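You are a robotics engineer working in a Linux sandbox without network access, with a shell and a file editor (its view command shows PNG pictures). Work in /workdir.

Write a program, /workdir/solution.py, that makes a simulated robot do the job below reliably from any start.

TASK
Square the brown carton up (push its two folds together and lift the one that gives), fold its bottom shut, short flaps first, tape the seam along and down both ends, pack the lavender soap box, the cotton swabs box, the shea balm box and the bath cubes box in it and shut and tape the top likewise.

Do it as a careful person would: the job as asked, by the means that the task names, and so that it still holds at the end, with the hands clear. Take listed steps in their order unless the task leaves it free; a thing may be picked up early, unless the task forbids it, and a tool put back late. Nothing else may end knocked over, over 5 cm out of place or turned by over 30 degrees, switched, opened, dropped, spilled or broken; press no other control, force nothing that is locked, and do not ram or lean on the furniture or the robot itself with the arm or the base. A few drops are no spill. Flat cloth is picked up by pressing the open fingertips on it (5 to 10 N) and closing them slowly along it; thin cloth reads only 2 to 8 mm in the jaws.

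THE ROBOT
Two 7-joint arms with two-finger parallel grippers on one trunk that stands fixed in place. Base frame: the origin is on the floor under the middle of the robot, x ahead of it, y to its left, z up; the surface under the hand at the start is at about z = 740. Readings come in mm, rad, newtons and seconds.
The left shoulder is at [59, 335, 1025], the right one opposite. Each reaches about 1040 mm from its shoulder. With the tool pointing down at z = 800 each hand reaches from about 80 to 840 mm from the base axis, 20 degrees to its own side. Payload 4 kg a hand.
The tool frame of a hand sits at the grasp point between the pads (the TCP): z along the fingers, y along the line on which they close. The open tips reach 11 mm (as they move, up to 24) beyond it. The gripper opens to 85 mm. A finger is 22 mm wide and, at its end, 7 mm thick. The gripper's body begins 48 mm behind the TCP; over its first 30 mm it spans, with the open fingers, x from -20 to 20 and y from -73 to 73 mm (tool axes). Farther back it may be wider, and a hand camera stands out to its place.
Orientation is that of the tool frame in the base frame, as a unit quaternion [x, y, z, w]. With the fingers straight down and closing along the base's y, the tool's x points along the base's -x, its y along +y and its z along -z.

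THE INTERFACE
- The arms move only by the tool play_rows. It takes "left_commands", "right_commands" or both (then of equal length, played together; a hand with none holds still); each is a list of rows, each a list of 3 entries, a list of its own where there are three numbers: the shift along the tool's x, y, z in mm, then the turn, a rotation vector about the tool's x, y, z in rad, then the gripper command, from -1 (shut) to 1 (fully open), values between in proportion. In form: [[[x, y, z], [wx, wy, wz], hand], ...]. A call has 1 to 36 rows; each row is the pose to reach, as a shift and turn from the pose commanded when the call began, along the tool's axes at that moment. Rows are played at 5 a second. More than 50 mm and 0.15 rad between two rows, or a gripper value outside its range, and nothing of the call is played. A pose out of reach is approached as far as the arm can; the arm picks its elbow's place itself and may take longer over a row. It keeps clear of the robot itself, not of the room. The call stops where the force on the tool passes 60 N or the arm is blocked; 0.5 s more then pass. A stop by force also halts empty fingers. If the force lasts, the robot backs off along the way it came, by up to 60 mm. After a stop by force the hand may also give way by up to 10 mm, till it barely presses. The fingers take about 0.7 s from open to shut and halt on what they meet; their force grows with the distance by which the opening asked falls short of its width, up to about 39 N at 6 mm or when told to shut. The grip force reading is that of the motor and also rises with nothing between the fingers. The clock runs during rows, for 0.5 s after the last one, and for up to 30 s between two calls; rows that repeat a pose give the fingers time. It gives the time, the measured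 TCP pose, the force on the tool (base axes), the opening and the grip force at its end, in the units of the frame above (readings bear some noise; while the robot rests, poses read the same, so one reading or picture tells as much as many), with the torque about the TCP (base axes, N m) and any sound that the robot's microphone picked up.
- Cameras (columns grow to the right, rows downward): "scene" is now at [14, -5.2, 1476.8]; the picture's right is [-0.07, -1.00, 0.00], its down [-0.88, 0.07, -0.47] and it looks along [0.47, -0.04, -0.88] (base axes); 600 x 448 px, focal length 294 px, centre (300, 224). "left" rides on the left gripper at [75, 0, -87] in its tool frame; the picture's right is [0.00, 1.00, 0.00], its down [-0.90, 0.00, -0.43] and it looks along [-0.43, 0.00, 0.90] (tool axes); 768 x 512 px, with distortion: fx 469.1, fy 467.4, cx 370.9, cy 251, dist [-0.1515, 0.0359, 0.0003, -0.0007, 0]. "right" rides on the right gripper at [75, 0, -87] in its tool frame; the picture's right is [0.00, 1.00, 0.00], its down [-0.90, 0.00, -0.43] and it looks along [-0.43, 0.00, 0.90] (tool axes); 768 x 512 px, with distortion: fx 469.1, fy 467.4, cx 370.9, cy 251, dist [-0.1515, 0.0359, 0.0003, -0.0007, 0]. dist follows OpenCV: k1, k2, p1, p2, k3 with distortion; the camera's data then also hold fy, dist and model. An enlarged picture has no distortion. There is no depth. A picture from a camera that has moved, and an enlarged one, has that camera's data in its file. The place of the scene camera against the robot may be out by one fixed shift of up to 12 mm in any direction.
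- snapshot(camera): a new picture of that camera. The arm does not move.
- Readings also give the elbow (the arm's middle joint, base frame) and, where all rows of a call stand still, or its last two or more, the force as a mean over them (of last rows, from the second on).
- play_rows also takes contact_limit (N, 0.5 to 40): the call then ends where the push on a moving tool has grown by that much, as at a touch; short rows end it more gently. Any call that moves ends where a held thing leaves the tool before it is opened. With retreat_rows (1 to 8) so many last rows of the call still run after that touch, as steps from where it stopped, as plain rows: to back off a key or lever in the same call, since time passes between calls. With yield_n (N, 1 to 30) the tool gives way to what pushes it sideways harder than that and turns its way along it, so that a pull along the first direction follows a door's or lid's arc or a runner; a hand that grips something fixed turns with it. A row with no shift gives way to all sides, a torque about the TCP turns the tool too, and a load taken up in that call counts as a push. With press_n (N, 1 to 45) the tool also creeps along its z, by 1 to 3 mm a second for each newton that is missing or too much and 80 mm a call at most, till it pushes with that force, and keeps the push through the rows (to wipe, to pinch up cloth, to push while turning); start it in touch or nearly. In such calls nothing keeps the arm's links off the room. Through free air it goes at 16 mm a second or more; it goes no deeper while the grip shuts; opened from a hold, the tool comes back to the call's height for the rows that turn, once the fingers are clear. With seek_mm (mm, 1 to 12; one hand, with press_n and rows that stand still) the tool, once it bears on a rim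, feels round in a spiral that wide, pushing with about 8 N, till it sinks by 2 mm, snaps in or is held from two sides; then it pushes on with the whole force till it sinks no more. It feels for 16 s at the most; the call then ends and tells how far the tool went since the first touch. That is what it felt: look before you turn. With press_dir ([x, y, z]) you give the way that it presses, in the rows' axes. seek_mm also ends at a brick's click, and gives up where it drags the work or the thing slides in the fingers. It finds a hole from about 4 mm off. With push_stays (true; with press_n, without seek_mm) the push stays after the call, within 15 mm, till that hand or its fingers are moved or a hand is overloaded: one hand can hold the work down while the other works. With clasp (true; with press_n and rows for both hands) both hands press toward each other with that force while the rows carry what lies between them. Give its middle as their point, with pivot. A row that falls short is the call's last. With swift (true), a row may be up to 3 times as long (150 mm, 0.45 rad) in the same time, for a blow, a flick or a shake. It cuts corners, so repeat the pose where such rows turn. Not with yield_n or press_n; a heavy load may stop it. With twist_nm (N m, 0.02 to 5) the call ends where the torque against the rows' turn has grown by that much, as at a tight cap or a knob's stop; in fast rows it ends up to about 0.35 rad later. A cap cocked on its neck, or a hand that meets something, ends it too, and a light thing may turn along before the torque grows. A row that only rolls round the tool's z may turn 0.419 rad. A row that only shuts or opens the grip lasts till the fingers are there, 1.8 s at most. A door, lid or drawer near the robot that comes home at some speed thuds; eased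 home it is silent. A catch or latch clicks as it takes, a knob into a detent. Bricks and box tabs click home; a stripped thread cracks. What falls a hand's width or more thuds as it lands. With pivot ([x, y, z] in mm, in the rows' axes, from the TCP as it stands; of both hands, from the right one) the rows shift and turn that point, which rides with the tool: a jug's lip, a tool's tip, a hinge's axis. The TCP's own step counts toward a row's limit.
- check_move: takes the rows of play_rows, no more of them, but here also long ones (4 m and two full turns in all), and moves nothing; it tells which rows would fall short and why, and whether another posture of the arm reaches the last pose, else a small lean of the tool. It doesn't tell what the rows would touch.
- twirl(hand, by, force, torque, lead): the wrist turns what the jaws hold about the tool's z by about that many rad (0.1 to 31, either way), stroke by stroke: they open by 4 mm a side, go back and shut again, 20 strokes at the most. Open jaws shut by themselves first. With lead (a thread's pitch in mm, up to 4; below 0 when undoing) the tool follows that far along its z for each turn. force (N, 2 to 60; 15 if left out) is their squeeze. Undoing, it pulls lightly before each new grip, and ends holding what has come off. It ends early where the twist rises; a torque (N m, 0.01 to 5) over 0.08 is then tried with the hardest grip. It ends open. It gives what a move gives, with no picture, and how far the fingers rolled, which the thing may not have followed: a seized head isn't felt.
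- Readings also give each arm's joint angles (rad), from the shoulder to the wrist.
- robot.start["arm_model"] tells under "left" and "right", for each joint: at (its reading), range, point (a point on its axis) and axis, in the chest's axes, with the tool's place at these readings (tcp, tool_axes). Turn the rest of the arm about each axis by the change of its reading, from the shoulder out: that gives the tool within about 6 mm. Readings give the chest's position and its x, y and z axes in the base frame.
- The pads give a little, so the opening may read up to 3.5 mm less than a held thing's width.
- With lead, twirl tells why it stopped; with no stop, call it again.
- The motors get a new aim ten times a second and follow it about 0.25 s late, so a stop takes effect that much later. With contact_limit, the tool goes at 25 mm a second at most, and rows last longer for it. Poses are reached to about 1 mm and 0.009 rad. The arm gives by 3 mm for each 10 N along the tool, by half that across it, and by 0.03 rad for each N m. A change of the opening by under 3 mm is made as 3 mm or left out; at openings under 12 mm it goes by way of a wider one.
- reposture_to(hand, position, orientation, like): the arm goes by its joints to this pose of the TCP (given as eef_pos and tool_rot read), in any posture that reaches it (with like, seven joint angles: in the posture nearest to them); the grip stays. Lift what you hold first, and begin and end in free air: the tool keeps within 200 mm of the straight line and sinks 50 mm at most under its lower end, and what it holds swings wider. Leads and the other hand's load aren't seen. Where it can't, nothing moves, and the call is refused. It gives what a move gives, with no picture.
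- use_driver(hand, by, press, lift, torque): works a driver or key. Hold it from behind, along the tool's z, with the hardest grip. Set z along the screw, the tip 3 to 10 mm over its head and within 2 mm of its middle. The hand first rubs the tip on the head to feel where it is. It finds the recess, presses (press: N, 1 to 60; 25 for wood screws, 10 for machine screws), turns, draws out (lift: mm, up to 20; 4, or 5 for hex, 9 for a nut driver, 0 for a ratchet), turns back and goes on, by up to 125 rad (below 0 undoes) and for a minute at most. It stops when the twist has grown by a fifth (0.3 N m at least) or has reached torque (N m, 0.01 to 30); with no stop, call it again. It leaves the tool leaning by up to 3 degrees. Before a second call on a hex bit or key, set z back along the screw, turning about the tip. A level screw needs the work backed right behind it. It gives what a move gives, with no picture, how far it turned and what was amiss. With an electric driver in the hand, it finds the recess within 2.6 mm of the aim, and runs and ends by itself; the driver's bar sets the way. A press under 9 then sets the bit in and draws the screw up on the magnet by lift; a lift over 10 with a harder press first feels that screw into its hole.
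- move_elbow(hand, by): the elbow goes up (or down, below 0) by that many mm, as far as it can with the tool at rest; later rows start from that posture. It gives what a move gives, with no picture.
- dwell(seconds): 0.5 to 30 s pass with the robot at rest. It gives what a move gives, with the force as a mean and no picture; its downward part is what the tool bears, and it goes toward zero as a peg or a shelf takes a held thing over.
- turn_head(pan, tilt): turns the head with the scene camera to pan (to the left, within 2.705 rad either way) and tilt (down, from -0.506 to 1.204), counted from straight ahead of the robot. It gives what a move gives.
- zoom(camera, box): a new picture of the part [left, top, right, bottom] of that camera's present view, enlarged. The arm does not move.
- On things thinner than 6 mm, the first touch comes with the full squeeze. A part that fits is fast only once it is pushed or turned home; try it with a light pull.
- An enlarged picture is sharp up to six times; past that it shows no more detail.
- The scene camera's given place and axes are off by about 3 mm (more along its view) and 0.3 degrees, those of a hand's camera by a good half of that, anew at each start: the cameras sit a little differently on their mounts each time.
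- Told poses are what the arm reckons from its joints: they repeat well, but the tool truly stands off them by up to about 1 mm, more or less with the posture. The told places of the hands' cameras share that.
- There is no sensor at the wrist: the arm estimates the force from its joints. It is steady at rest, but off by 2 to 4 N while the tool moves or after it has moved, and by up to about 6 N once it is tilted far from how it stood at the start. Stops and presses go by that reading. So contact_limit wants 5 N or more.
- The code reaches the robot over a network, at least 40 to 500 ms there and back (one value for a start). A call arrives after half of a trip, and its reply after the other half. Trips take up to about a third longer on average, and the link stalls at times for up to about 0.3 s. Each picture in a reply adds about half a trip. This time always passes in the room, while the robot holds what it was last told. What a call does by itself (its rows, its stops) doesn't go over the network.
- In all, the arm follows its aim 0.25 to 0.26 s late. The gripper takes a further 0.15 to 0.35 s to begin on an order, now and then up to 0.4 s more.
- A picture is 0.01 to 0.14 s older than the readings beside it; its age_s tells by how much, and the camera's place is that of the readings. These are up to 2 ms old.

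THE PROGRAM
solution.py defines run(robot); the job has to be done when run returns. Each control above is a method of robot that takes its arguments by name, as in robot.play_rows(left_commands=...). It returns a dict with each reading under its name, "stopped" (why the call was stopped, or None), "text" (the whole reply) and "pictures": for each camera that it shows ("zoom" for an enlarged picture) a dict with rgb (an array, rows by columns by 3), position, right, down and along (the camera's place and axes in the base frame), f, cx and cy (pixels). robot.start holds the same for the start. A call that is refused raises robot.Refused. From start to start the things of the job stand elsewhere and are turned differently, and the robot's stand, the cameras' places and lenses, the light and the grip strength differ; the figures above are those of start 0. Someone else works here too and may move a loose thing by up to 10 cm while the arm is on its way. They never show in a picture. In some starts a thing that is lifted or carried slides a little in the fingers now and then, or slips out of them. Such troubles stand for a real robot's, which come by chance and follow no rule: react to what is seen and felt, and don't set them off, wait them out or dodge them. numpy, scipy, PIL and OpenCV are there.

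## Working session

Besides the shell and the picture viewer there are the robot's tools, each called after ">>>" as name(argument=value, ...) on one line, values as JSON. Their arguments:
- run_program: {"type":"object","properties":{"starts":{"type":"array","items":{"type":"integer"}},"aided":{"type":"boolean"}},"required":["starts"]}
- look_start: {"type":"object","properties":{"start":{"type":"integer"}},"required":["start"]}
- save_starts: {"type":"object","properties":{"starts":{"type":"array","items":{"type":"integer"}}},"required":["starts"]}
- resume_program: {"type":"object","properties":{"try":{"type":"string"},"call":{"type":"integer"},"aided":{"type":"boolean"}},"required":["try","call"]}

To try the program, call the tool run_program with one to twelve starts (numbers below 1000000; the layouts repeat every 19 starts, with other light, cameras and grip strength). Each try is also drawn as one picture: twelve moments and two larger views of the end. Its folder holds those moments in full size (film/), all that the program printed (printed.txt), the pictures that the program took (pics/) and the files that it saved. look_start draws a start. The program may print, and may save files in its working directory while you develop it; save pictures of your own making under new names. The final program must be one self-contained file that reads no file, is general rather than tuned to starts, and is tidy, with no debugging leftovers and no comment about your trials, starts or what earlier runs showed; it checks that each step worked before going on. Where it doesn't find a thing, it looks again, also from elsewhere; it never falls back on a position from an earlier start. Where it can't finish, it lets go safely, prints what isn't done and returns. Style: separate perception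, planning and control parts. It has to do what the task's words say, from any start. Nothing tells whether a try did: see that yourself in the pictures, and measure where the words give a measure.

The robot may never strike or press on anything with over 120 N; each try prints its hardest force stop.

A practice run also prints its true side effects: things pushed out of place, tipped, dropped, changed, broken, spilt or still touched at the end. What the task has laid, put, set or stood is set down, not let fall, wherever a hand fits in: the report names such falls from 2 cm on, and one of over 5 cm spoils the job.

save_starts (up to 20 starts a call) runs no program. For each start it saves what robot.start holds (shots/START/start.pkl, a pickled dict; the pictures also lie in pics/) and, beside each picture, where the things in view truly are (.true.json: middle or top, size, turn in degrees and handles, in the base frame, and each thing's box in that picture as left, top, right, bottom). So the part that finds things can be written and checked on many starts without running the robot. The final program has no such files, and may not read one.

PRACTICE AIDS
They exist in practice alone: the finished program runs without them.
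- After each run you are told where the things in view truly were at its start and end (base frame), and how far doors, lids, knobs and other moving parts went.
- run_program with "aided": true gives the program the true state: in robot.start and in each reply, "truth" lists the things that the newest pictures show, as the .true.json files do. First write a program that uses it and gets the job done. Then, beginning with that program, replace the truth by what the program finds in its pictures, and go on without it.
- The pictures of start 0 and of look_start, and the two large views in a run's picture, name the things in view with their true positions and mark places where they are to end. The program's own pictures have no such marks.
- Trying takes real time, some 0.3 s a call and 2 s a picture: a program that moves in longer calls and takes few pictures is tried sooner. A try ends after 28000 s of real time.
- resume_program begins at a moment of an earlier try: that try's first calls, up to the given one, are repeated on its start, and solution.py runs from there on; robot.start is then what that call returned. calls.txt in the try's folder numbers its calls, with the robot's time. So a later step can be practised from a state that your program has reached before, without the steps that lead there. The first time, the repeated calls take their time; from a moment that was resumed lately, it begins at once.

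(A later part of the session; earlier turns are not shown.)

View /tmp/a.png

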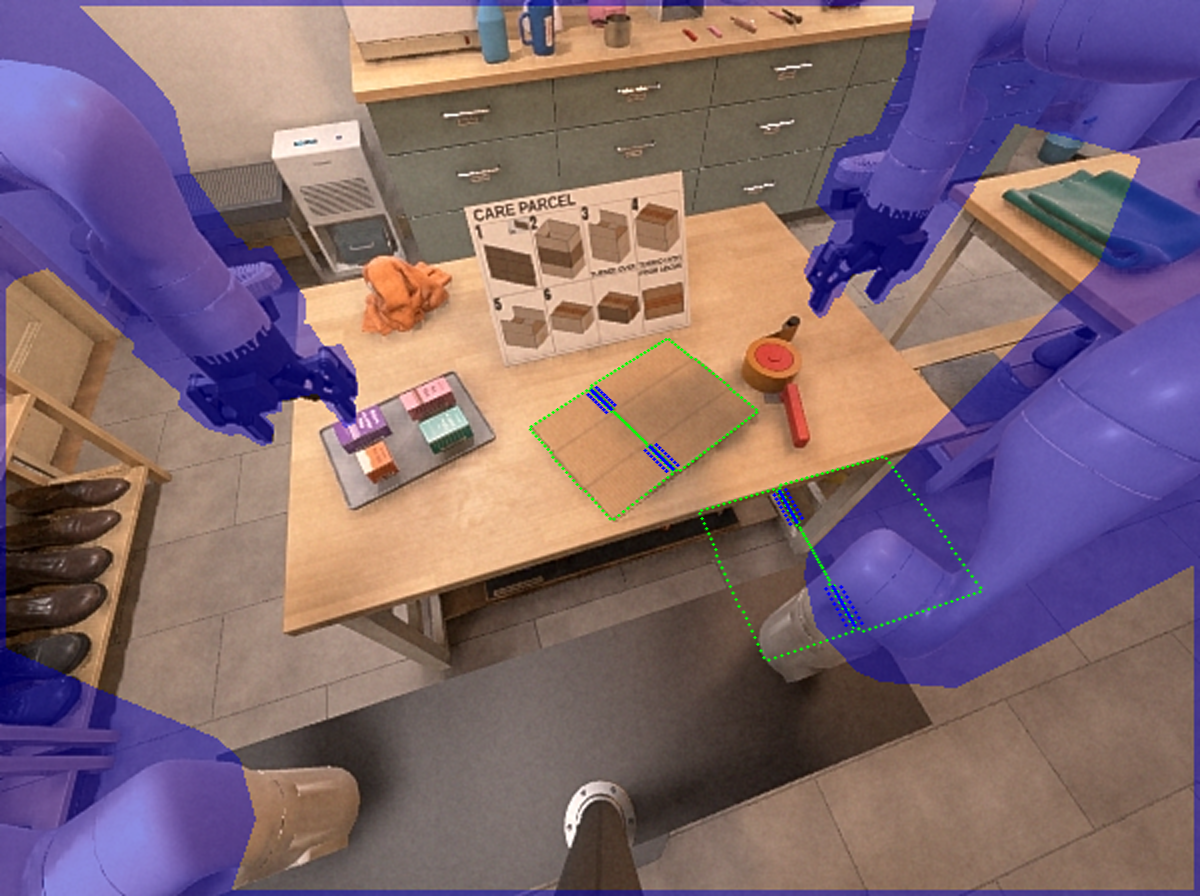

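```bash
cd /workdir; wc -l dev/s/*.py; cat dev/s/0_base.py dev/s/1_a_view.py
```

```text
   360 dev/s/0_base.py
   310 dev/s/1_a_view.py
   119 dev/s/1_b_models.py
    65 dev/s/1_c_find.py
   210 dev/s/1_d_sight.py
   382 dev/s/2_plan.py
   228 dev/s/3_control.py
   534 dev/s/4_job.py
  2208 total
"""Square a flat carton up, shut and tape its bottom, pack four boxes, shut and tape its top.

The file has five parts: geometry, perception, planning, control and the job itself.
Lengths are in mm and angles in degrees unless a name says otherwise; places are in the base frame.
"""
import itertools
import re
from contextlib import suppress
from dataclasses import dataclass, replace
from functools import lru_cache, partial

import cv2
import numpy as np
from scipy import ndimage, optimize
from scipy.spatial import distance
from scipy.spatial.transform import Rotation

# ======================================================================================
# Geometry
# ======================================================================================

X, Y, Z = np.eye(3)
TABLE = 740.0
HANDS = ("left", "right")

# The carton. Heights count from the table it stands on.
BOARD = 3.5
HALF_LONG, HALF_SHORT = 110.0, 75.0             # from the middle to the hinges
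OUT_LONG, OUT_SHORT = HALF_LONG + BOARD, HALF_SHORT + BOARD
WALL, FLAP = 101.0, 76.0
SHORT_DROP = 4.0                                # the short flaps are hinged this much lower
RIM_INVERTED = FLAP + WALL                      # the upper hinges while it stands on its top flaps
RIM_UPRIGHT = BOARD + WALL                      # and while it stands on its taped bottom
FLOOR = 2 * BOARD
FLAT_LEFT, FLAT_RIGHT = -HALF_LONG, HALF_LONG + 2 * HALF_SHORT
FLAT_HALF = WALL / 2 + FLAP

# The tape gun in its own frame: x to the nose, z up as it lies, origin in its middle plane.
GUN_PLANE = 29.0
GUN_GRIP = np.array([-45.0, -16.5, 5.0])
GUN_ROLLER = np.array([142.5, -48.5, 0.0])
GUN_HUB = np.array([36.5, 10.0, 0.0])
GUN_BUTT = np.array([-150.0, -16.5, 0.0])
ROLLER_RADIUS, ROLL_RADIUS, HANDLE_WIDTH, TAPE_HALF = 12.0, 54.0, 22.0, 24.0

# The goods: width, length and height.
GOODS = {
    "lavender soap box": (56.0, 85.0, 34.0),
    "cotton swabs box": (50.0, 80.0, 40.0),
    "shea balm box": (48.0, 48.0, 40.0),
    "bath cubes box": (42.0, 90.0, 36.0),
}
TRAY_FLOOR = 4.0

# The hand.
FULL_GAP = 85.0
PAD_HALF, PAD_THICK = 11.0, 6.5
ARM_RADIUS = 48.0
HAND_CAMERA = np.array([75.0, 0.0, -87.0])


class Trouble(Exception):
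    """A step did not work."""


def unit(v):
    v = np.asarray(v, float)
    return v / np.linalg.norm(v)


def sin(angle):
    return np.sin(np.radians(angle))


def cos(angle):
    return np.cos(np.radians(angle))


def ramp(x, start, end):
    """0 at start, 1 at end, and level beyond them."""
    return float(np.clip((x - start) / (end - start), 0, 1))


def wrap(angle, period=360.0):
    return (angle + period / 2) % period - period / 2


def spin(axis, angle):
    return Rotation.from_rotvec(unit(axis) * np.radians(angle)).as_matrix()


def spin_between(a, b):
    """The least rotation that takes one unit vector to another."""
    normal = np.cross(a, b)
    if np.linalg.norm(normal) < 1e-9:
        return np.eye(3)
    return spin(normal, np.degrees(np.arctan2(np.linalg.norm(normal), a @ b)))


def line_distance(points, a, b):
    share = np.clip(np.sum((points - a) * (b - a), -1) / np.sum((b - a) ** 2, -1), 0, 1)
    return np.linalg.norm(points - a - share[..., None] * (b - a), axis=-1)


def axes(z, x):
    """The rotation whose third column is z and whose first is nearest to x."""
    z = unit(z)
    x = unit(x - z * (x @ z))
    return np.column_stack([x, np.cross(z, x), z])


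def leaning(out, tilt, camera):
    """A hand that points down, its wrist leaning toward `out`, with its camera toward `camera`."""
    return spin(np.cross(Z, out), tilt) @ axes(-Z, camera)


def tip_length(gap):
    """How far the fingertips reach beyond the TCP at this opening."""
    return 11 + 13.5 * np.sqrt(max(0.0, 1 - (gap / FULL_GAP) ** 2))


@dataclass(frozen=True)
class Place:
    """Where a thing stands on the table: u is its own x axis, w its own y axis."""
    x: float
    y: float
    yaw: float

    @property
    def u(self):
        return np.array([cos(self.yaw), sin(self.yaw), 0.0])

    @property
    def w(self):
        return np.cross(Z, self.u)

    @property
    def frame(self):
        return np.column_stack([self.u, self.w, Z])

    @property
    def values(self):
        return np.array([self.x, self.y, self.yaw])

    def at(self, u=0.0, w=0.0, height=0.0):
        return np.array([self.x, self.y, TABLE + height]) + u * self.u + w * self.w

    def local(self, points):
        """The u and w of points (x, y)."""
        return (points[..., :2] - (self.x, self.y)) @ self.frame[:2, :2]

    def outside(self, points, u0, u1, w0, w1):
        """How far points (x, y) are outside a rectangle; below zero inside it."""
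        beyond = np.maximum((u0, w0) - self.local(points), self.local(points) - (u1, w1))
        return np.linalg.norm(np.maximum(beyond, 0), axis=-1) + np.minimum(beyond.max(-1), 0)

    def shifted(self, u=0.0, w=0.0, turn=0.0):
        return Place(*self.at(u, w)[:2], self.yaw + turn)

    def toward(self, other, share):
        return Place(self.x + share * (other.x - self.x), self.y + share * (other.y - self.y),
                     self.yaw + share * wrap(other.yaw - self.yaw))

    def distance(self, other):
        return float(np.hypot(self.x - other.x, self.y - other.y))

    def near(self, other, reach, angle):
        return self.distance(other) <= reach and abs(wrap(self.yaw - other.yaw)) <= angle


@dataclass(frozen=True)
class Shape:
    """How the carton is folded. Its Place is under its middle, or as a tube under the middle of its lowest wall."""
    stand: str                          # "tube", "inverted", "lying" or "upright"
    wall: float = 90.0                  # the angle between the end walls and the long walls
    flaps: tuple = (0.0, 0.0, 0.0)      # how far the near long, the far long and the short flaps on top are folded in

    @property
    def rim(self):
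        return RIM_INVERTED if self.stand == "inverted" else RIM_UPRIGHT

    def folded(self):
        return Shape(self.stand, flaps=(45.0, 45.0, 87.0))

    def shut(self):
        return Shape(self.stand, flaps=(90.0, 90.0, 90.0))

    def variants(self, step):
        """The shapes in which one of the angles that only springiness sets is a step more or less."""
        near, far, short = self.flaps
        if self.stand == "tube" or self.stand == "inverted" and not any(self.flaps):
            return [replace(self, wall=self.wall + change) for change in (-step, step) if 8 < self.wall + change < 105]
        return [replace(self, flaps=flaps) for change in (-step, step)
                for flaps, angle in (((near + change, far, short), near), ((near, far + change, short), far))
                if 0 < angle < 90 and 0 < angle + change < 90]

    def folding_stages(self):
        return [Shape(self.stand, flaps=flaps) for flaps in ((0, 0, 0), (0, 0, 45), (45, 0, 87), (45, 45, 87))]


FLAT, TUBE = Shape("tube", 2.0), Shape("tube", 86.0)
HALF_OPEN = [Shape("tube", angle) for angle in (16.0, 32.0, 50.0, 68.0)]
INVERTED, LYING, UPRIGHT = Shape("inverted"), Shape("lying"), Shape("upright")


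@dataclass(frozen=True)
class Box:
    """One of the goods as it stands: size is along its u, along its w and upward; base is its height over the table."""
    name: str
    place: Place
    size: tuple
    base: float

    @property
    def top(self):
        return self.base + self.size[2]

    def turned(self, quarters):
        """The same box with its axes counted from another side."""
        width, length, height = self.size
        size = (length, width, height) if quarters % 2 else self.size
        return replace(self, place=self.place.shifted(turn=90 * quarters), size=size)

    def clearance(self, points):
        return self.place.outside(points, -self.size[0] / 2, self.size[0] / 2, -self.size[1] / 2, self.size[1] / 2)

    def within(self, carton):
        return carton.outside(self.place.at(), -HALF_LONG, HALF_LONG, -HALF_SHORT, HALF_SHORT) < 0


@dataclass(frozen=True, eq=False)
class Pose:
    """A TCP position, the tool's axes as columns, and the opening of the fingers."""
    p: np.ndarray
    R: np.ndarray
    gap: float

    @staticmethod
    def touching(point, R, gap, x=0.0, y=0.0):
        """The pose that puts the spot (x, y) of the fingertips' end plane on the point."""
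        return Pose(point - R @ np.array([x, y, tip_length(gap)]), R, gap)

    def moved(self, shift):
        return replace(self, p=self.p + shift)

    def opened(self, gap):
        return replace(self, gap=gap)

    def level(self, z):
        return self.moved((z - self.p[2]) * Z)

    def turn_to(self, other):
        """The rotation vector to another pose, in this one's axes (rad)."""
        return Rotation.from_matrix(self.R.T @ other.R).as_rotvec()

    def toward(self, other, share):
        turn = Rotation.from_rotvec(share * self.turn_to(other)).as_matrix()
        return Pose(self.p + share * (other.p - self.p), self.R @ turn, other.gap)


class ArmModel:
    """The kinematics of one arm, from the model that the robot tells."""

    def __init__(self, start, hand):
        told = start["arm_model"][hand]
        origin, chest = np.array(start["chest position"]), np.array(start["chest axes"]).T
        self.side = 1 if hand == "left" else -1
        self.zero = np.array(told["at"])
        self.low, self.high = np.array(told["range"]).T
        self.points = np.array(told["point"]) @ chest.T + origin
        self.joint_axes = np.array([unit(a) for a in told["axis"]]) @ chest.T
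        self.tcp = chest @ np.array(told["tcp"]) + origin
        self.tool = Rotation.from_matrix(chest @ np.array(told["tool_axes"]).T).as_matrix()
        self.shoulder, elbow, wrist = self.points[[1, 3, 5]]
        self.upper, self.fore = np.linalg.norm(elbow - self.shoulder), np.linalg.norm(wrist - elbow)
        self.hand = np.linalg.norm(self.tcp - wrist)

    def forward(self, q):
        """The TCP, the tool's axes, and a point and the axis of each joint."""
        R, t, points, joint_axes = np.eye(3), np.zeros(3), [], []
        turns = Rotation.from_rotvec(self.joint_axes * (q - self.zero)[:, None]).as_matrix()
        for point, axis, turn in zip(self.points, self.joint_axes, turns):
            points.append(R @ point + t)
            joint_axes.append(R @ axis)
            t, R = t + R @ (point - turn @ point), R @ turn
        return R @ self.tcp + t, R @ self.tool, np.array(points), np.array(joint_axes)

    def follow(self, q, pose, limited=True):
        """The joints after the least motion from q toward the pose, and whether they get there."""
        for _ in range(20):
            p, R, points, joint_axes = self.forward(q)
            error = np.r_[(pose.p - p) / 300, Rotation.from_matrix(pose.R @ R.T).as_rotvec()]
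            if np.linalg.norm(error) < 1e-3:
                return q, True
            J = np.vstack([np.cross(joint_axes, p - points).T / 300, joint_axes.T])
            dq = J.T @ np.linalg.solve(J @ J.T + 1e-3 * np.eye(6), error)
            q = q + dq * min(1.0, 0.4 / np.abs(dq).max())
            if limited:
                q = np.clip(q, self.low, self.high)
        return q, False

    def elbows(self, wrists, swivels):
        """The elbow for each wrist point and each swivel from straight up toward the arm's own side."""
        line = wrists - self.shoulder
        span = np.linalg.norm(line, axis=-1, keepdims=True)
        line = line / span
        span = np.clip(span, abs(self.upper - self.fore) + 1, self.upper + self.fore - 1)
        up = Z - line * line[..., 2:]
        up /= np.linalg.norm(up, axis=-1, keepdims=True)
        out = self.side * np.cross(up, line)
        along = (self.upper ** 2 + span ** 2 - self.fore ** 2) / (2 * span)
        radius = np.sqrt(self.upper ** 2 - along ** 2)
        swing = cos(swivels)[:, None] * up[..., None, :] + sin(swivels)[:, None] * out[..., None, :]
        return (self.shoulder + along * line)[..., None, :] + radius[..., None] * swing

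    def swivel(self, points):
        """The elbow's swivel, from the points of the joints."""
        up, out, down = self.elbows(points[5], np.array([0.0, 90.0, 180.0]))
        middle = (up + down) / 2
        return np.degrees(np.arctan2((points[3] - middle) @ (out - middle), (points[3] - middle) @ (up - middle)))

    def margin(self, q, avoid=()):
        """How far a posture is from the joints' limits, a straight wrist, an awkward elbow and some balls (rad)."""
        points = self.forward(q)[2]
        limits = np.minimum(q - self.low, self.high - q) + 0.08 * (np.arange(7) == 3)
        elbow = min(q[1] - 0.1, np.radians(self.swivel(points) + 4), (points[3, 2] - TABLE - 170) / 150)
        room = [(line_distance(point, points[3], points[5]) - ARM_RADIUS - radius) / 150 for point, radius in avoid]
        return min(limits.min(), q[5] - 0.15, elbow, *room)

    def margins_along(self, q, poses, avoid=()):
        """The margin at each pose as the arm follows them from q; -1 from where it falls short."""
        result = np.full(len(poses), -1.0)
        for i, pose in enumerate(poses):
            q, reached = self.follow(q, pose)
            if not reached:
                break
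            result[i] = self.margin(q, avoid)
        return result

    def usual(self, pose):
        """A posture for the pose with the elbow up and out and the wrist unwound."""
        q = np.array([-0.6, 0.55, -1.1, 1.5, 0.5, 1.4, 0.0])
        return self.follow(q, pose)[0]

    def swung(self, q, pose):
        """The postures that the elbow can swing to with the tool at rest, as (swivel, joints)."""
        found = []
        for way in (1, -1):
            now = q
            for _ in range(24):
                p, _, points, joint_axes = self.forward(now)
                free = np.linalg.svd(np.vstack([np.cross(joint_axes, p - points).T / 300, joint_axes.T]))[2][-1]
                gain = self.swivel(self.forward(now + 0.01 * free)[2]) - self.swivel(points)
                now, reached = self.follow(now + 0.2 * way * np.sign(gain) * free, pose)
                swivel = self.swivel(self.forward(now)[2])
                if not reached or (swivel > 100 if way > 0 else swivel < 5):
                    break
                if swivel >= 5:
                    found.append((swivel, now))
        return found


# ======================================================================================
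# Perception: models of the things are fitted to the edges and colours of pictures
# ======================================================================================

def rise(x, start, end):
    return np.clip((x - start) / (end - start), 0, 1)


def smooth(image, sigma):
    return cv2.GaussianBlur(image, (0, 0), sigma)


class View:
    """A picture with its camera, whose place may be corrected by a shift. Hulls of points hide parts of it."""
< truncated lines 387-390 >
...": (3, 13, 0.42, 0.55), "orange": (24, 13, 0.52, 0.66),
        "purple": (280, 50, 0.08, 0.2), "teal": (168, 45, 0.08, 0.2), "pink": (352, 24, 0.12, 0.22),
    }

    def __init__(self, picture, shift=(0, 0, 0), hulls=()):
        self.rgb = np.asarray(picture["rgb"], np.float32)[..., :3]
        self.position = np.array(picture["position"], float) + shift
        self.axes = np.array([picture[name] for name in ("right", "down", "along")], float)
        self.focal = np.array([picture["f"], picture.get("fy", picture["f"])], float)
        self.centre = np.array([picture["cx"], picture["cy"]], float) - 0.5
        self.distortion = np.array(picture.get("dist", np.zeros(5)), float)
        self.size = np.array(self.rgb.shape[1::-1])
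        self.clear = np.zeros(self.rgb.shape[:2], np.float32)
        self.clear[3:-3, 3:-3] = 1
        self._maps = {}
        for points in hulls:
            if np.min((points - self.position) @ self.axes[2]) > 10:
                cv2.fillConvexPoly(self.clear, cv2.convexHull(np.int32(self.project(points))), 0)

    def project(self, points):
        """Columns and rows of points; those behind or far beside the camera land outside the picture."""
        local = (points - self.position) @ self.axes.T
        flat = np.clip(local[..., :2] / np.maximum(local[..., 2:], 1.0), -1.5, 1.5)
        if self.distortion.any():
            k1, k2, p1, p2, k3 = self.distortion
            x, y = flat[..., 0], flat[..., 1]
            r2 = x * x + y * y
            gain = 1 + r2 * (k1 + r2 * (k2 + r2 * k3))
            flat = np.stack([x * gain + 2 * p1 * x * y + p2 * (r2 + 2 * x * x),
                             y * gain + p1 * (r2 + 2 * y * y) + 2 * p2 * x * y], -1)
        return self.centre + self.focal * flat

    def scale(self, point):
        """Pixels for each mm at a point."""
        return self.focal[0] / max(30.0, (point - self.position) @ self.axes[2])

    def _edges(self):
        """How distinct the edge at each pixel is (0 to 1), times the cosine and sine of twice its direction."""
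        red, green, blue = np.log(smooth(self.rgb, 0.8) + 12).transpose(2, 0, 1)
        channels = np.dstack([(red + green + blue) / 3, smooth(red - green, 0.7), smooth(blue - green, 0.7)])
        dx, dy = (cv2.Sobel(channels, cv2.CV_32F, *order, scale=1 / 8) for order in ((1, 0), (0, 1)))
        turned = np.dstack([np.sum(dy * dy - dx * dx, -1), -2 * np.sum(dx * dy, -1)])
        strength = np.sqrt(np.linalg.norm(turned, axis=-1))
        around = smooth(strength, 3.5)
        peak = cv2.dilate(strength, np.ones((5, 5)))
        grain = max(0.004, 2 * np.median(strength))
        distinct = np.maximum(strength - 0.8 * around, 0) / (np.maximum(peak - 0.8 * around, 0) + grain)
        return turned * (distinct / (strength ** 2 + 1e-12))[..., None]

    def _colour(self, name):
        """How well each pixel has the colour (0 to 1)."""
        if name.startswith("not "):
            return 1 - self._colour(name[4:])
        hue, saturation, value = cv2.split(cv2.cvtColor(smooth(self.rgb, 1.0) / 255, cv2.COLOR_RGB2HSV))
        if name.startswith("glossy "):
            return np.maximum(self._colour(name[7:]), 0.5 * rise(value, 0.8, 0.92))
        if name == "black":
            return rise(value, 0.36, 0.24)
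        if name in ("grey", "paper"):
            wood = np.median(saturation[self._colour("kraft") > 0.9])
            return rise(saturation / wood, *((0.65, 0.45) if name == "grey" else (0.85, 0.65))) * rise(value, 0.2, 0.3)
        middle, spread, faint, sure = self.COLOURS[name]
        return rise(np.abs(wrap(hue - middle)), spread, 0.7 * spread) * rise(saturation, faint, sure) * rise(value, 0.08, 0.16)

    def _map(self, name, blur):
        """Edges or a colour, blurred by about so many pixels; the last channel tells where the picture is clear."""
        level = int(np.clip(np.round(2 * np.log2(max(blur, 0.5))), -2, 10))
        if name not in self._maps:
            found = self._edges() if name == "edges" else self._colour(name)[..., None]
            self._maps[name] = np.float32(np.dstack([found * self.clear[..., None], self.clear]))
        if (name, level) not in self._maps:
            image = smooth(self._maps[name], 2 ** (level / 2))
            if name == "edges":
                image[..., :2] *= np.hypot(1, 2 ** (level / 2) / 1.6)
                image[..., :2] /= np.maximum(1, np.linalg.norm(image[..., :2], axis=-1, keepdims=True))
            self._maps[name, level] = image
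        return self._maps[name, level]

    def sample(self, name, points, blur=0.0):
        """A map at rows of points."""
        return cv2.remap(self._map(name, blur), np.float32(self.project(points)), None, cv2.INTER_LINEAR)

    def edge_match(self, points, ahead, blur):
        """How well an edge runs from each point toward the one ahead (-1 to 1), and whether the point is clear."""
        step = self.project(ahead) - self.project(points)
        x, y = step[..., 0], step[..., 1]
        found = self.sample("edges", points, blur)
        return (found[..., 0] * (x * x - y * y) + found[..., 1] * 2 * x * y) / (x * x + y * y + 1e-9), found[..., 2]

    def shows_tape(self, start, way, across):
        """Whether 10 mm of a lane from this point on are redder or glossier than the card on both sides of it."""
        def mean(offset):
            offsets = np.outer((-1, 1), TAPE_HALF + offset + np.arange(-3, 4)).reshape(-1, 1, 1)
            points = start + np.arange(10)[:, None] * way + offsets * across
            return np.log(cv2.remap(self.rgb, np.float32(self.project(points)), None, cv2.INTER_LINEAR).mean((0, 1)) + 8)

        red, green, _ = mean(-8) - mean(8)
        return red - green > 0.025 or green > 0.1


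@dataclass(frozen=True, eq=False)
class Slab:
    """A cuboid: a corner, its axes as columns, and its size along them."""
    corner: np.ndarray
    axes: np.ndarray
    size: tuple

    @staticmethod
    def spanning(x, y, z):
        low, high = np.array([x, y, z], float).T
        return Slab(low, np.eye(3), tuple(high - low))

    def at(self, shares):
        return self.corner + (np.array(shares, float) * self.size) @ self.axes.T

    def placed(self, origin, frame):
        return Slab(origin + frame @ self.corner, frame @ self.axes, self.size)

    def corners(self):
        return self.at(list(itertools.product((0, 1), repeat=3)))

    def sides(self):
        """The twelve edges, as pairs of corners in shares of the size."""
        return [(a, b) for a, b in itertools.combinations(itertools.product((0, 1), repeat=3), 2)
                if np.abs(np.subtract(a, b)).sum() == 1]

    def edges(self, step):
        return np.concatenate([line(*self.at(pair), step) for pair in self.sides()])

    def spots(self, step):
        """Points on all faces, clear of the edges."""
        counts = np.maximum(1, np.round(np.array(self.size) / step))
        shares = [(np.arange(count) + 0.5) / count for count in counts]
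        faces = [itertools.product(*shares[:i], (0, 1), *shares[i + 1:]) for i in range(3)]
        return self.at([share for face in faces for share in face])

    def hides(self, eye, points):
        start = (eye - self.corner) @ self.axes
        way = (points - eye) @ self.axes + 1e-9
        low, high = (0.3 - start) / way, (np.array(self.size) - 0.3 - start) / way
        enter, leave = np.minimum(low, high).max(-1), np.maximum(low, high).min(-1)
        return (enter < leave) & (enter < 1) & (leave > 0)


def line(a, b, step):
    """Edge points from a to b, each with a point 1 mm further on."""
    count = int(np.linalg.norm(b - a) / step + 0.5)
    points = a + ((np.arange(count) + 0.5) / max(count, 1))[:, None] * (b - a)
    return np.stack([points, points + unit(b - a)], 1)


def circle(middle, radius, step):
    """Edge points round a level circle."""
    angles = np.linspace(0, 2 * np.pi, int(2 * np.pi * radius / step), endpoint=False)[:, None] + [0, 1 / radius]
    return middle + radius * np.stack([np.cos(angles), np.sin(angles), 0 * angles], -1)


def loop(corners, step):
    """Edge points round a polygon."""
    return np.concatenate([line(a, b, step) for a, b in zip(corners, np.roll(corners, -1, 0))])


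def rectangle(half_x, half_y, z=0.0):
    return np.array([(-half_x, -half_y, z), (half_x, -half_y, z), (half_x, half_y, z), (-half_x, half_y, z)])


@dataclass(frozen=True, eq=False)
class Model:
    """A thing in its own frame: points on its edges, coloured spots, and the slabs that may hide them."""
    edges: np.ndarray
    spacing: float
    spots: dict
    slabs: list

    def screens(self, place):
        """Its slabs as it stands at a place."""
        return [slab.placed(place.at(), place.frame) for slab in self.slabs]

    def seen_from(self, eye, screens=()):
        """The visible edge points, their weights, and the visible spots. Edges that lie close together share a weight."""
        def seen(points, beside=False):
            hidden = np.zeros(len(points), bool)
            for slab in [*self.slabs, *screens]:
                hidden |= slab.hides(eye, eye + 3 * (points - eye) if beside and slab in self.slabs else points)
            return ~hidden

        edges = self.edges[seen(self.edges[:, 0])]
        rays = (edges - eye) * np.linalg.norm(eye) / np.linalg.norm(edges - eye, axis=-1, keepdims=True)
        points, ways = rays[:, 0], rays[:, 1] - rays[:, 0]
        ways = ways / (np.linalg.norm(ways, axis=-1, keepdims=True) + 1e-9)
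        along = ways @ points.T - np.sum(ways * points, -1, keepdims=True)
        across = np.sqrt(np.abs(distance.cdist(points, points, "sqeuclidean") - along ** 2))
        near = rise(np.abs(along), self.spacing, 0) * rise(across, self.spacing / 2, self.spacing / 4) * (ways @ ways.T) ** 2
        colours = {name: spots[seen(spots, name.startswith("not "))] for name, spots in self.spots.items()}
        return edges, 1 / np.maximum(1, near.sum(1)), colours


@dataclass(frozen=True, eq=False)
class Fit:
    """Three numbers that place a model, the evidence for it, and how well its visible edges and spots match (0 to 1)."""
    values: np.ndarray
    score: float
    edges: float
    colour: float
    seen: float

    @property
    def place(self):
        return Place(*map(float, self.values))

    def good(self, edges=0.2, together=0.0):
        """Whether enough is in view, and the edges, alone and together with the colour, match better than this."""
        return self.seen > 15 and self.edges > edges and self.edges + self.colour > together


def on_table(values, height=0.0):
    """Origins and frames for rows of (x, y, yaw)."""
    frames = Rotation.from_rotvec(np.radians(values[:, 2:]) * Z).as_matrix()
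    return np.c_[values[:, :2], np.full(len(values), TABLE + height)], frames


class Fitter:
    """Searches for the three numbers that put a model on its picture; `placing` makes origins and frames of them."""

    EDGE_BAR, COLOUR_BAR = 0.2, 0.5     # what a visible point has to match to count in favour
    FINEST = 0.3

    def __init__(self, views, placing=on_table, screens=(), softness=0.5):
        self.views, self.placing, self.screens, self.softness = views, placing, screens, softness

    def _visible(self, model, values):
        (origin,), (frame,) = self.placing(values[None])
        screens = [slab.placed(-frame.T @ origin, frame.T) for slab in self.screens]
        return [model.seen_from(frame.T @ (view.position - origin), screens) for view in self.views]

    def _sums(self, parts, values, step):
        """For each row of values: the summed match and count of the edge points, the spots on the thing, and those beside it."""
        origins, frames = self.placing(values)
        origins, frames, thin = origins[:, None], frames.transpose(0, 2, 1), int(np.clip(step / 3, 1, 3))
        sums = np.zeros((3, 2, len(values)))
        for view, (edges, weights, colours) in zip(self.views, parts):
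            blur = max(0.5 * step, self.softness) * view.scale(origins.mean((0, 1)))
            if len(edges):
                points, ahead = (edges[::thin, i] @ frames + origins for i in (0, 1))
                sums[0] += thin * (np.array(view.edge_match(points, ahead, blur)) @ weights[::thin])
            for name, spots in colours.items():
                if len(spots):
                    sums[1 + name.startswith("not ")] += view.sample(name, spots @ frames + origins, blur).sum(1).T
        return sums

    def _best(self, parts, values, step, count=1):
        """The best rows of values that are not each other's neighbours."""
        edges, on, beside = np.dstack([self._sums(parts, values[i:i + 1500], step) for i in range(0, len(values), 1500)])
        scores = (1, -self.EDGE_BAR) @ edges + (1, -self.COLOUR_BAR) @ (on + beside)
        fits = []
        for _ in range(count):
            i = scores.argmax()
            fits.append(Fit(values[i], scores[i], edges[0, i] / (edges[1, i] + 1), on[0, i] / (on[1, i] + 1), edges[1, i]))
            scores = np.where(np.linalg.norm(values - values[i], axis=1) < 2.5 * step, -np.inf, scores)
        return fits

    def rate(self, model, values, step=FINEST):
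        values = np.array(values, float)
        return self._best(self._visible(model, values), values[None], step)[0]

    def refine(self, model, values, steps, finest=FINEST):
        """Climb from the values with ever shorter steps; the first of the steps is in mm."""
        values, steps = np.array(values, float), np.array(steps, float)
        around = np.array(list(itertools.product((0, -1, 1), repeat=3)))
        parts = self._visible(model, values)
        while True:
            for _ in range(4):
                fit, = self._best(parts, values + around * steps, steps[0])
                values, before = fit.values, values
                if np.array_equal(values, before):
                    break
            if steps[0] <= finest:
                return self.rate(model, values, finest)
            steps /= 2

    def search(self, model, values, spans, steps, tries=5):
        """The best fit within the spans on either side of the values."""
        values, steps = np.array(values, float), np.array(steps, float)
        ranges = [step * np.arange(-round(span / step), round(span / step) + 1) for span, step in zip(spans, steps)]
        starts = []
        for turns in np.array_split(ranges[2], 1 + int(np.ptp(ranges[2]) / 45)):
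            grid = values + np.array(list(itertools.product(*ranges[:2], turns)))
            starts += self._best(self._visible(model, grid.mean(0)), grid, steps[0], tries)
        starts = [fit.values for fit in sorted(starts, key=lambda fit: -fit.score)[:tries]] + [values]
        best = max((self.refine(model, start, steps / 2, finest=1.3) for start in starts), key=lambda fit: fit.score)
        return self.refine(model, best.values, steps / max(steps[0], 2))
```

```bash
cd /workdir; cat dev/s/1_b_models.py dev/s/1_c_find.py
```

```text
FLAP_INSET = 3.0        # a flap is this much shorter than its wall at each side
TRAY_HALF, TRAY_RIM = (100.0, 140.0), 12.0
LEAFLET_HALF, LEAFLET_UP, LEAFLET_DEPTH = (210.0, 153.0), sin(30) * Y + cos(30) * Z, 193.0
GUN_HEEL = GUN_HUB + (-25, 0, TAPE_HALF)        # the part of the roll that the hand's camera has in its view
BOX_COLOURS = dict(zip(GOODS, ("purple", "teal", "orange", "pink")))


@lru_cache(maxsize=256)
def carton_model(shape):
    """Four walls round an axis, with a flap at each end."""
    if shape.stand in ("tube", "lying"):
        side = 2 * HALF_SHORT * (cos(shape.wall) * X + sin(shape.wall) * Z)
        first, axis = -HALF_LONG * X + BOARD * Z, -Y
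        ends = ((90.0 * (shape.stand == "lying"),) * 3, (0.0, 0.0, 0.0))
    else:
        side = 2 * HALF_SHORT * (cos(shape.wall) * X + sin(shape.wall) * Y)
        first, axis = -HALF_LONG * X - side / 2 + (shape.rim - WALL / 2) * Z, Z
        ends = ((90.0 * (shape.stand == "upright"),) * 3, shape.flaps)
    corners = [first, first + 2 * HALF_LONG * X, first + 2 * HALF_LONG * X + side, first + side]
    slabs, edges = [], []

    def add(slab, skipped):
        slabs.append(slab)
        sides = [(a, b) for a, b in slab.sides() if not (a[1] == b[1] in skipped)]
        if shape == FLAT:
            sides = [(a, b) for a, b in sides if a[2] == b[2] == 1 and slab.axes[2, 2] > 0]
        edges.extend(line(*slab.at(pair), 10) for pair in sides)

    for i, (a, b) in enumerate(zip(corners, corners[1:] + corners[:1])):
        along, length = unit(b - a), np.linalg.norm(b - a)
        out, half = np.cross(along, axis), WALL / 2 - SHORT_DROP * (i % 2)
        angles = [flaps[(0, 2, 1, 2)[i]] for flaps in ends]
        add(Slab(a - half * axis, np.column_stack([along, axis, out]), (length, 2 * half, BOARD)),
            [end for end in (0, 1) if angles[end] < 15])
        for up, angle in zip((-axis, axis), angles):
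            frame = np.column_stack([along, cos(angle) * up - sin(angle) * out, cos(angle) * out + sin(angle) * up])
            add(Slab(a + half * up + FLAP_INSET * along, frame, (length - 2 * FLAP_INSET, FLAP, BOARD)),
                [0] * (angle < 15) + [1] * (angle > 88))
    slit = corners[3] + BOARD * Z
    slits = np.vstack([line(slit + side * 54 * Y, slit + side * 118 * Y, 4)[:, 0] for side in (-1, 1)])
    spots = {"black": slits, "kraft": slits + np.outer(np.resize((-12, 12), len(slits)), X)} if shape == FLAT else {}
    return Model(np.concatenate(edges), 10, spots, slabs)


@lru_cache
def gun_model(step):
    """The roll with its hub and cap, the roller, the handle and the heel of the plate under them."""
    top, roller = GUN_HUB + TAPE_HALF * Z, GUN_ROLLER + TAPE_HALF * Z
    handle = Slab.spanning((-153, -22.5), (-27.5, -6), (-12, 12))
    roll = [Slab.spanning((-50, 50), (-17, 17), (-TAPE_HALF, TAPE_HALF)).placed(GUN_HUB, spin(Z, angle))
            for angle in range(0, 180, 36)]
    heel = np.array([(-27.5, -5, -29), (-27.5, 6.5, -29), (-10, 6.5, -29)])
    circles = [(top, ROLL_RADIUS), (top, 37.8), (top, 36), (top + 3.5 * Z, 13.8), (GUN_HUB - TAPE_HALF * Z, ROLL_RADIUS),
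               (roller, ROLLER_RADIUS)]
    edges = [circle(*rim, step) for rim in circles] + [handle.edges(step), line(*heel[:2], step), line(*heel[1:], step)]
    red = np.vstack([handle.spots(12)] + [circle(top + 4 * Z * (radius < 14), radius, 12)[:, 0] for radius in (8, 20, 31)])
    return Model(np.concatenate(edges), step, {"red": red, "black": circle(roller, 7, 5)[:, 0]}, [handle, *roll])


def tray_model():
    spots = {"grey": loop(rectangle(TRAY_HALF[0] - 10, TRAY_HALF[1] - 10, TRAY_FLOOR), 25)[:, 0],
             "kraft": loop(rectangle(TRAY_HALF[0] + 14, TRAY_HALF[1] + 14), 25)[:, 0]}
    return Model(loop(rectangle(*TRAY_HALF, TRAY_RIM), 8), 8, spots, [])


def leaflet_model():
    def upright(points):
        return points[..., :1] * X + (points[..., 1:2] + LEAFLET_HALF[1]) * LEAFLET_UP

    margin = loop(rectangle(LEAFLET_HALF[0] - 12, LEAFLET_HALF[1] - 12), 20)[:, 0]
    return Model(upright(loop(rectangle(*LEAFLET_HALF), 8)), 8, {"paper": upright(margin)}, [])


def table_edge_model():
    """A stretch of the table's front edge along y, with wood beyond it and the dark room before it."""
    edge = line(-350 * Y, 350 * Y, 8)
    return Model(edge, 8, {"kraft": edge[::2, 0] + 12 * X, "grey": edge[::2, 0] - 45 * X}, [])


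def box_model(name, size):
    def grown(by):
        return Slab.spanning(*[(-half - by, half + by) for half in (size[0] / 2, size[1] / 2)], (-by, size[2] + by))

    slab, colour = grown(0), "glossy " + BOX_COLOURS[name]
    rim = grown(-1.5).edges(5)[:, 0]
    spots = {colour: np.vstack([slab.spots(14), rim[rim[:, 2] > size[2] - 2] + 1.5 * Z]), "not " + colour: grown(1.5).edges(4)[:, 0]}
    return Model(slab.edges(4), 4, spots, [slab])


def pads_model():
    """The outline of the open pads as the hand's camera sees them, in the tool's frame."""
    inner, outer, tip = FULL_GAP / 2, FULL_GAP / 2 + PAD_THICK, tip_length(FULL_GAP)
    corners = np.array([(PAD_HALF, outer, tip - 36), (PAD_HALF, outer, tip), (PAD_HALF, inner, tip),
                        (-PAD_HALF, inner, tip), (-PAD_HALF, inner, tip - 36)])
    edges = [line(a * (1, side, 1), b * (1, side, 1), 1) for a, b in zip(corners, corners[1:]) for side in (-1, 1)]
    return Model(np.concatenate(edges), 1, {}, [])


def ball(middle, radius):
    return middle + radius * np.array([unit(way) for way in itertools.product((-1, 0, 1), repeat=3) if any(way)])


def arm_hulls(joints, pose):
    """Sets of points whose hulls cover an arm, from the points of its joints and the pose of its hand."""
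    half, tip = pose.gap / 2, tip_length(pose.gap)
    sections = [((half - 1, tip + 1), (half + 10, tip + 1), (half + 17, tip - 40), (half - 1, tip - 40)),
                ((half, tip - 36), (half + 19, tip - 36), (half / 3 + 62, half / 2 - 64), (76, -80), (half, -80)),
                ((-60, -60), (60, -60), (60, -110), (-60, -110))]
    hulls = [np.array([(x, side * y, z) for y, z in section for x in (-depth, depth)])
             for section, depth in zip(sections, (13, 20, 21)) for side in (-1, 1)]
    hulls += [Slab.spanning((-55, 98), (-20, 20), (-165, -78)).corners(), Slab.spanning((-40, 78), (-49, 49), (-165, -100)).corners()]
    hulls = [pose.p + points @ pose.R.T for points in hulls]
    chain = [joints[1], joints[3], joints[5], pose.p - 160 * pose.R[:, 2]]
    for a, b, radius in zip(chain, chain[1:], (85, 75, 58)):
        stops = np.linspace(a, b, 5)
        hulls += [np.vstack([ball(p, radius), ball(q, radius)]) for p, q in zip(stops, stops[1:])]
    return hulls


def fit_carton(views, expected, shapes, reach, turn):
    """The best fit of the carton in one of the shapes, and that shape with its loose angles adjusted."""
    fitter, step = Fitter(views), 8 if reach < 60 else 11
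    fit, shape = max(((fitter.search(carton_model(shape), expected.values, (reach, reach, turn), (step, step, step / 2.5)), shape)
                      for shape in shapes), key=lambda option: option[0].score)
    for step in (8, 8, 4, 4, 2, 1) * (shape != FLAT):
        options = [(fitter.refine(carton_model(other), fit.values, max(step, 2) * np.array([1, 1, 0.4])), other)
                   for other in shape.variants(step)]
        fit, shape = max([(fit, shape)] + options, key=lambda option: option[0].score)
    return fit, shape


def camera_error(views, model, origin, frame, reach):
    """The fit of the shift that the camera needs to see a model where it is known to be."""
    def placing(shifts):
        return origin - shifts, np.tile(frame, (len(shifts), 1, 1))

    return Fitter(views, placing, softness=reach / 40).search(model, (0, 0, 0), [reach] * 3, [reach / 6] * 3)


def camera_mount(picture, pose):
    """Where a hand's camera sits in the tool's frame, from its picture of the open pads."""
    view = View(picture)
    fit = camera_error([view], pads_model(), pose.p, pose.R, 7)
    return pose.R.T @ (view.position + fit.values - pose.p) if fit.edges > 0.35 else HAND_CAMERA


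def fit_lying_gun(view, expected, reach, turn, screens=()):
    fitter = Fitter([view], partial(on_table, height=GUN_PLANE), screens)
    return fitter.search(gun_model(5), expected.values, (reach, reach, turn), (10, 10, 6))


def fit_hold(view, pose, hold):
    """How the gun sits in the fingers: they let it slide between them, and tip about the line on which they close.

    The numbers are the shift of the roll's heel from where it would be at the old grip, for one tilt after another.
    """
    def at_tilt(tilt, heel, reach):
        frame = GunHold.tilted(tilt).gun(pose)[1]

        def placing(heels):
            return pose.p + heels @ pose.R.T - frame @ GUN_HEEL, np.tile(frame, (len(heels), 1, 1))

        fitter = Fitter([view], placing, softness=0.3)
        if reach > 3:
            return fitter.search(gun_model(3), heel, (reach, 0, reach), (3, 3, 3), tries=2), tilt
        return fitter.refine(gun_model(3), heel, [reach] * 3, finest=0.15), tilt

    def best(options):
        return max(options, key=lambda option: option[0].score)

    fit, tilt = best(at_tilt(tilt, GunHold.tilted(tilt).R.T @ (GUN_HEEL - hold.p), 15) for tilt in range(-10, 60, 6))
    for step, count in ((2.0, 4), (0.5, 3)):
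        fit, tilt = best([at_tilt(tilt + k * step, fit.values, step / 2) for k in range(-count, count + 1)])
    R = GunHold.tilted(tilt).R
    return fit, GunHold((GUN_HEEL - R @ fit.values) * (1, 0, 1) + GUN_GRIP[1] * Y, R)


def fit_box(view, expected, reach, turn, screens=()):
    """The best fit of a box that lies as expected, but maybe elsewhere."""
    fitter = Fitter([view], partial(on_table, height=expected.base), screens)
    fit = fitter.search(box_model(expected.name, expected.size), expected.place.values, (reach, reach, turn), (7, 7, 10))
    return fit, replace(expected, place=fit.place)
```

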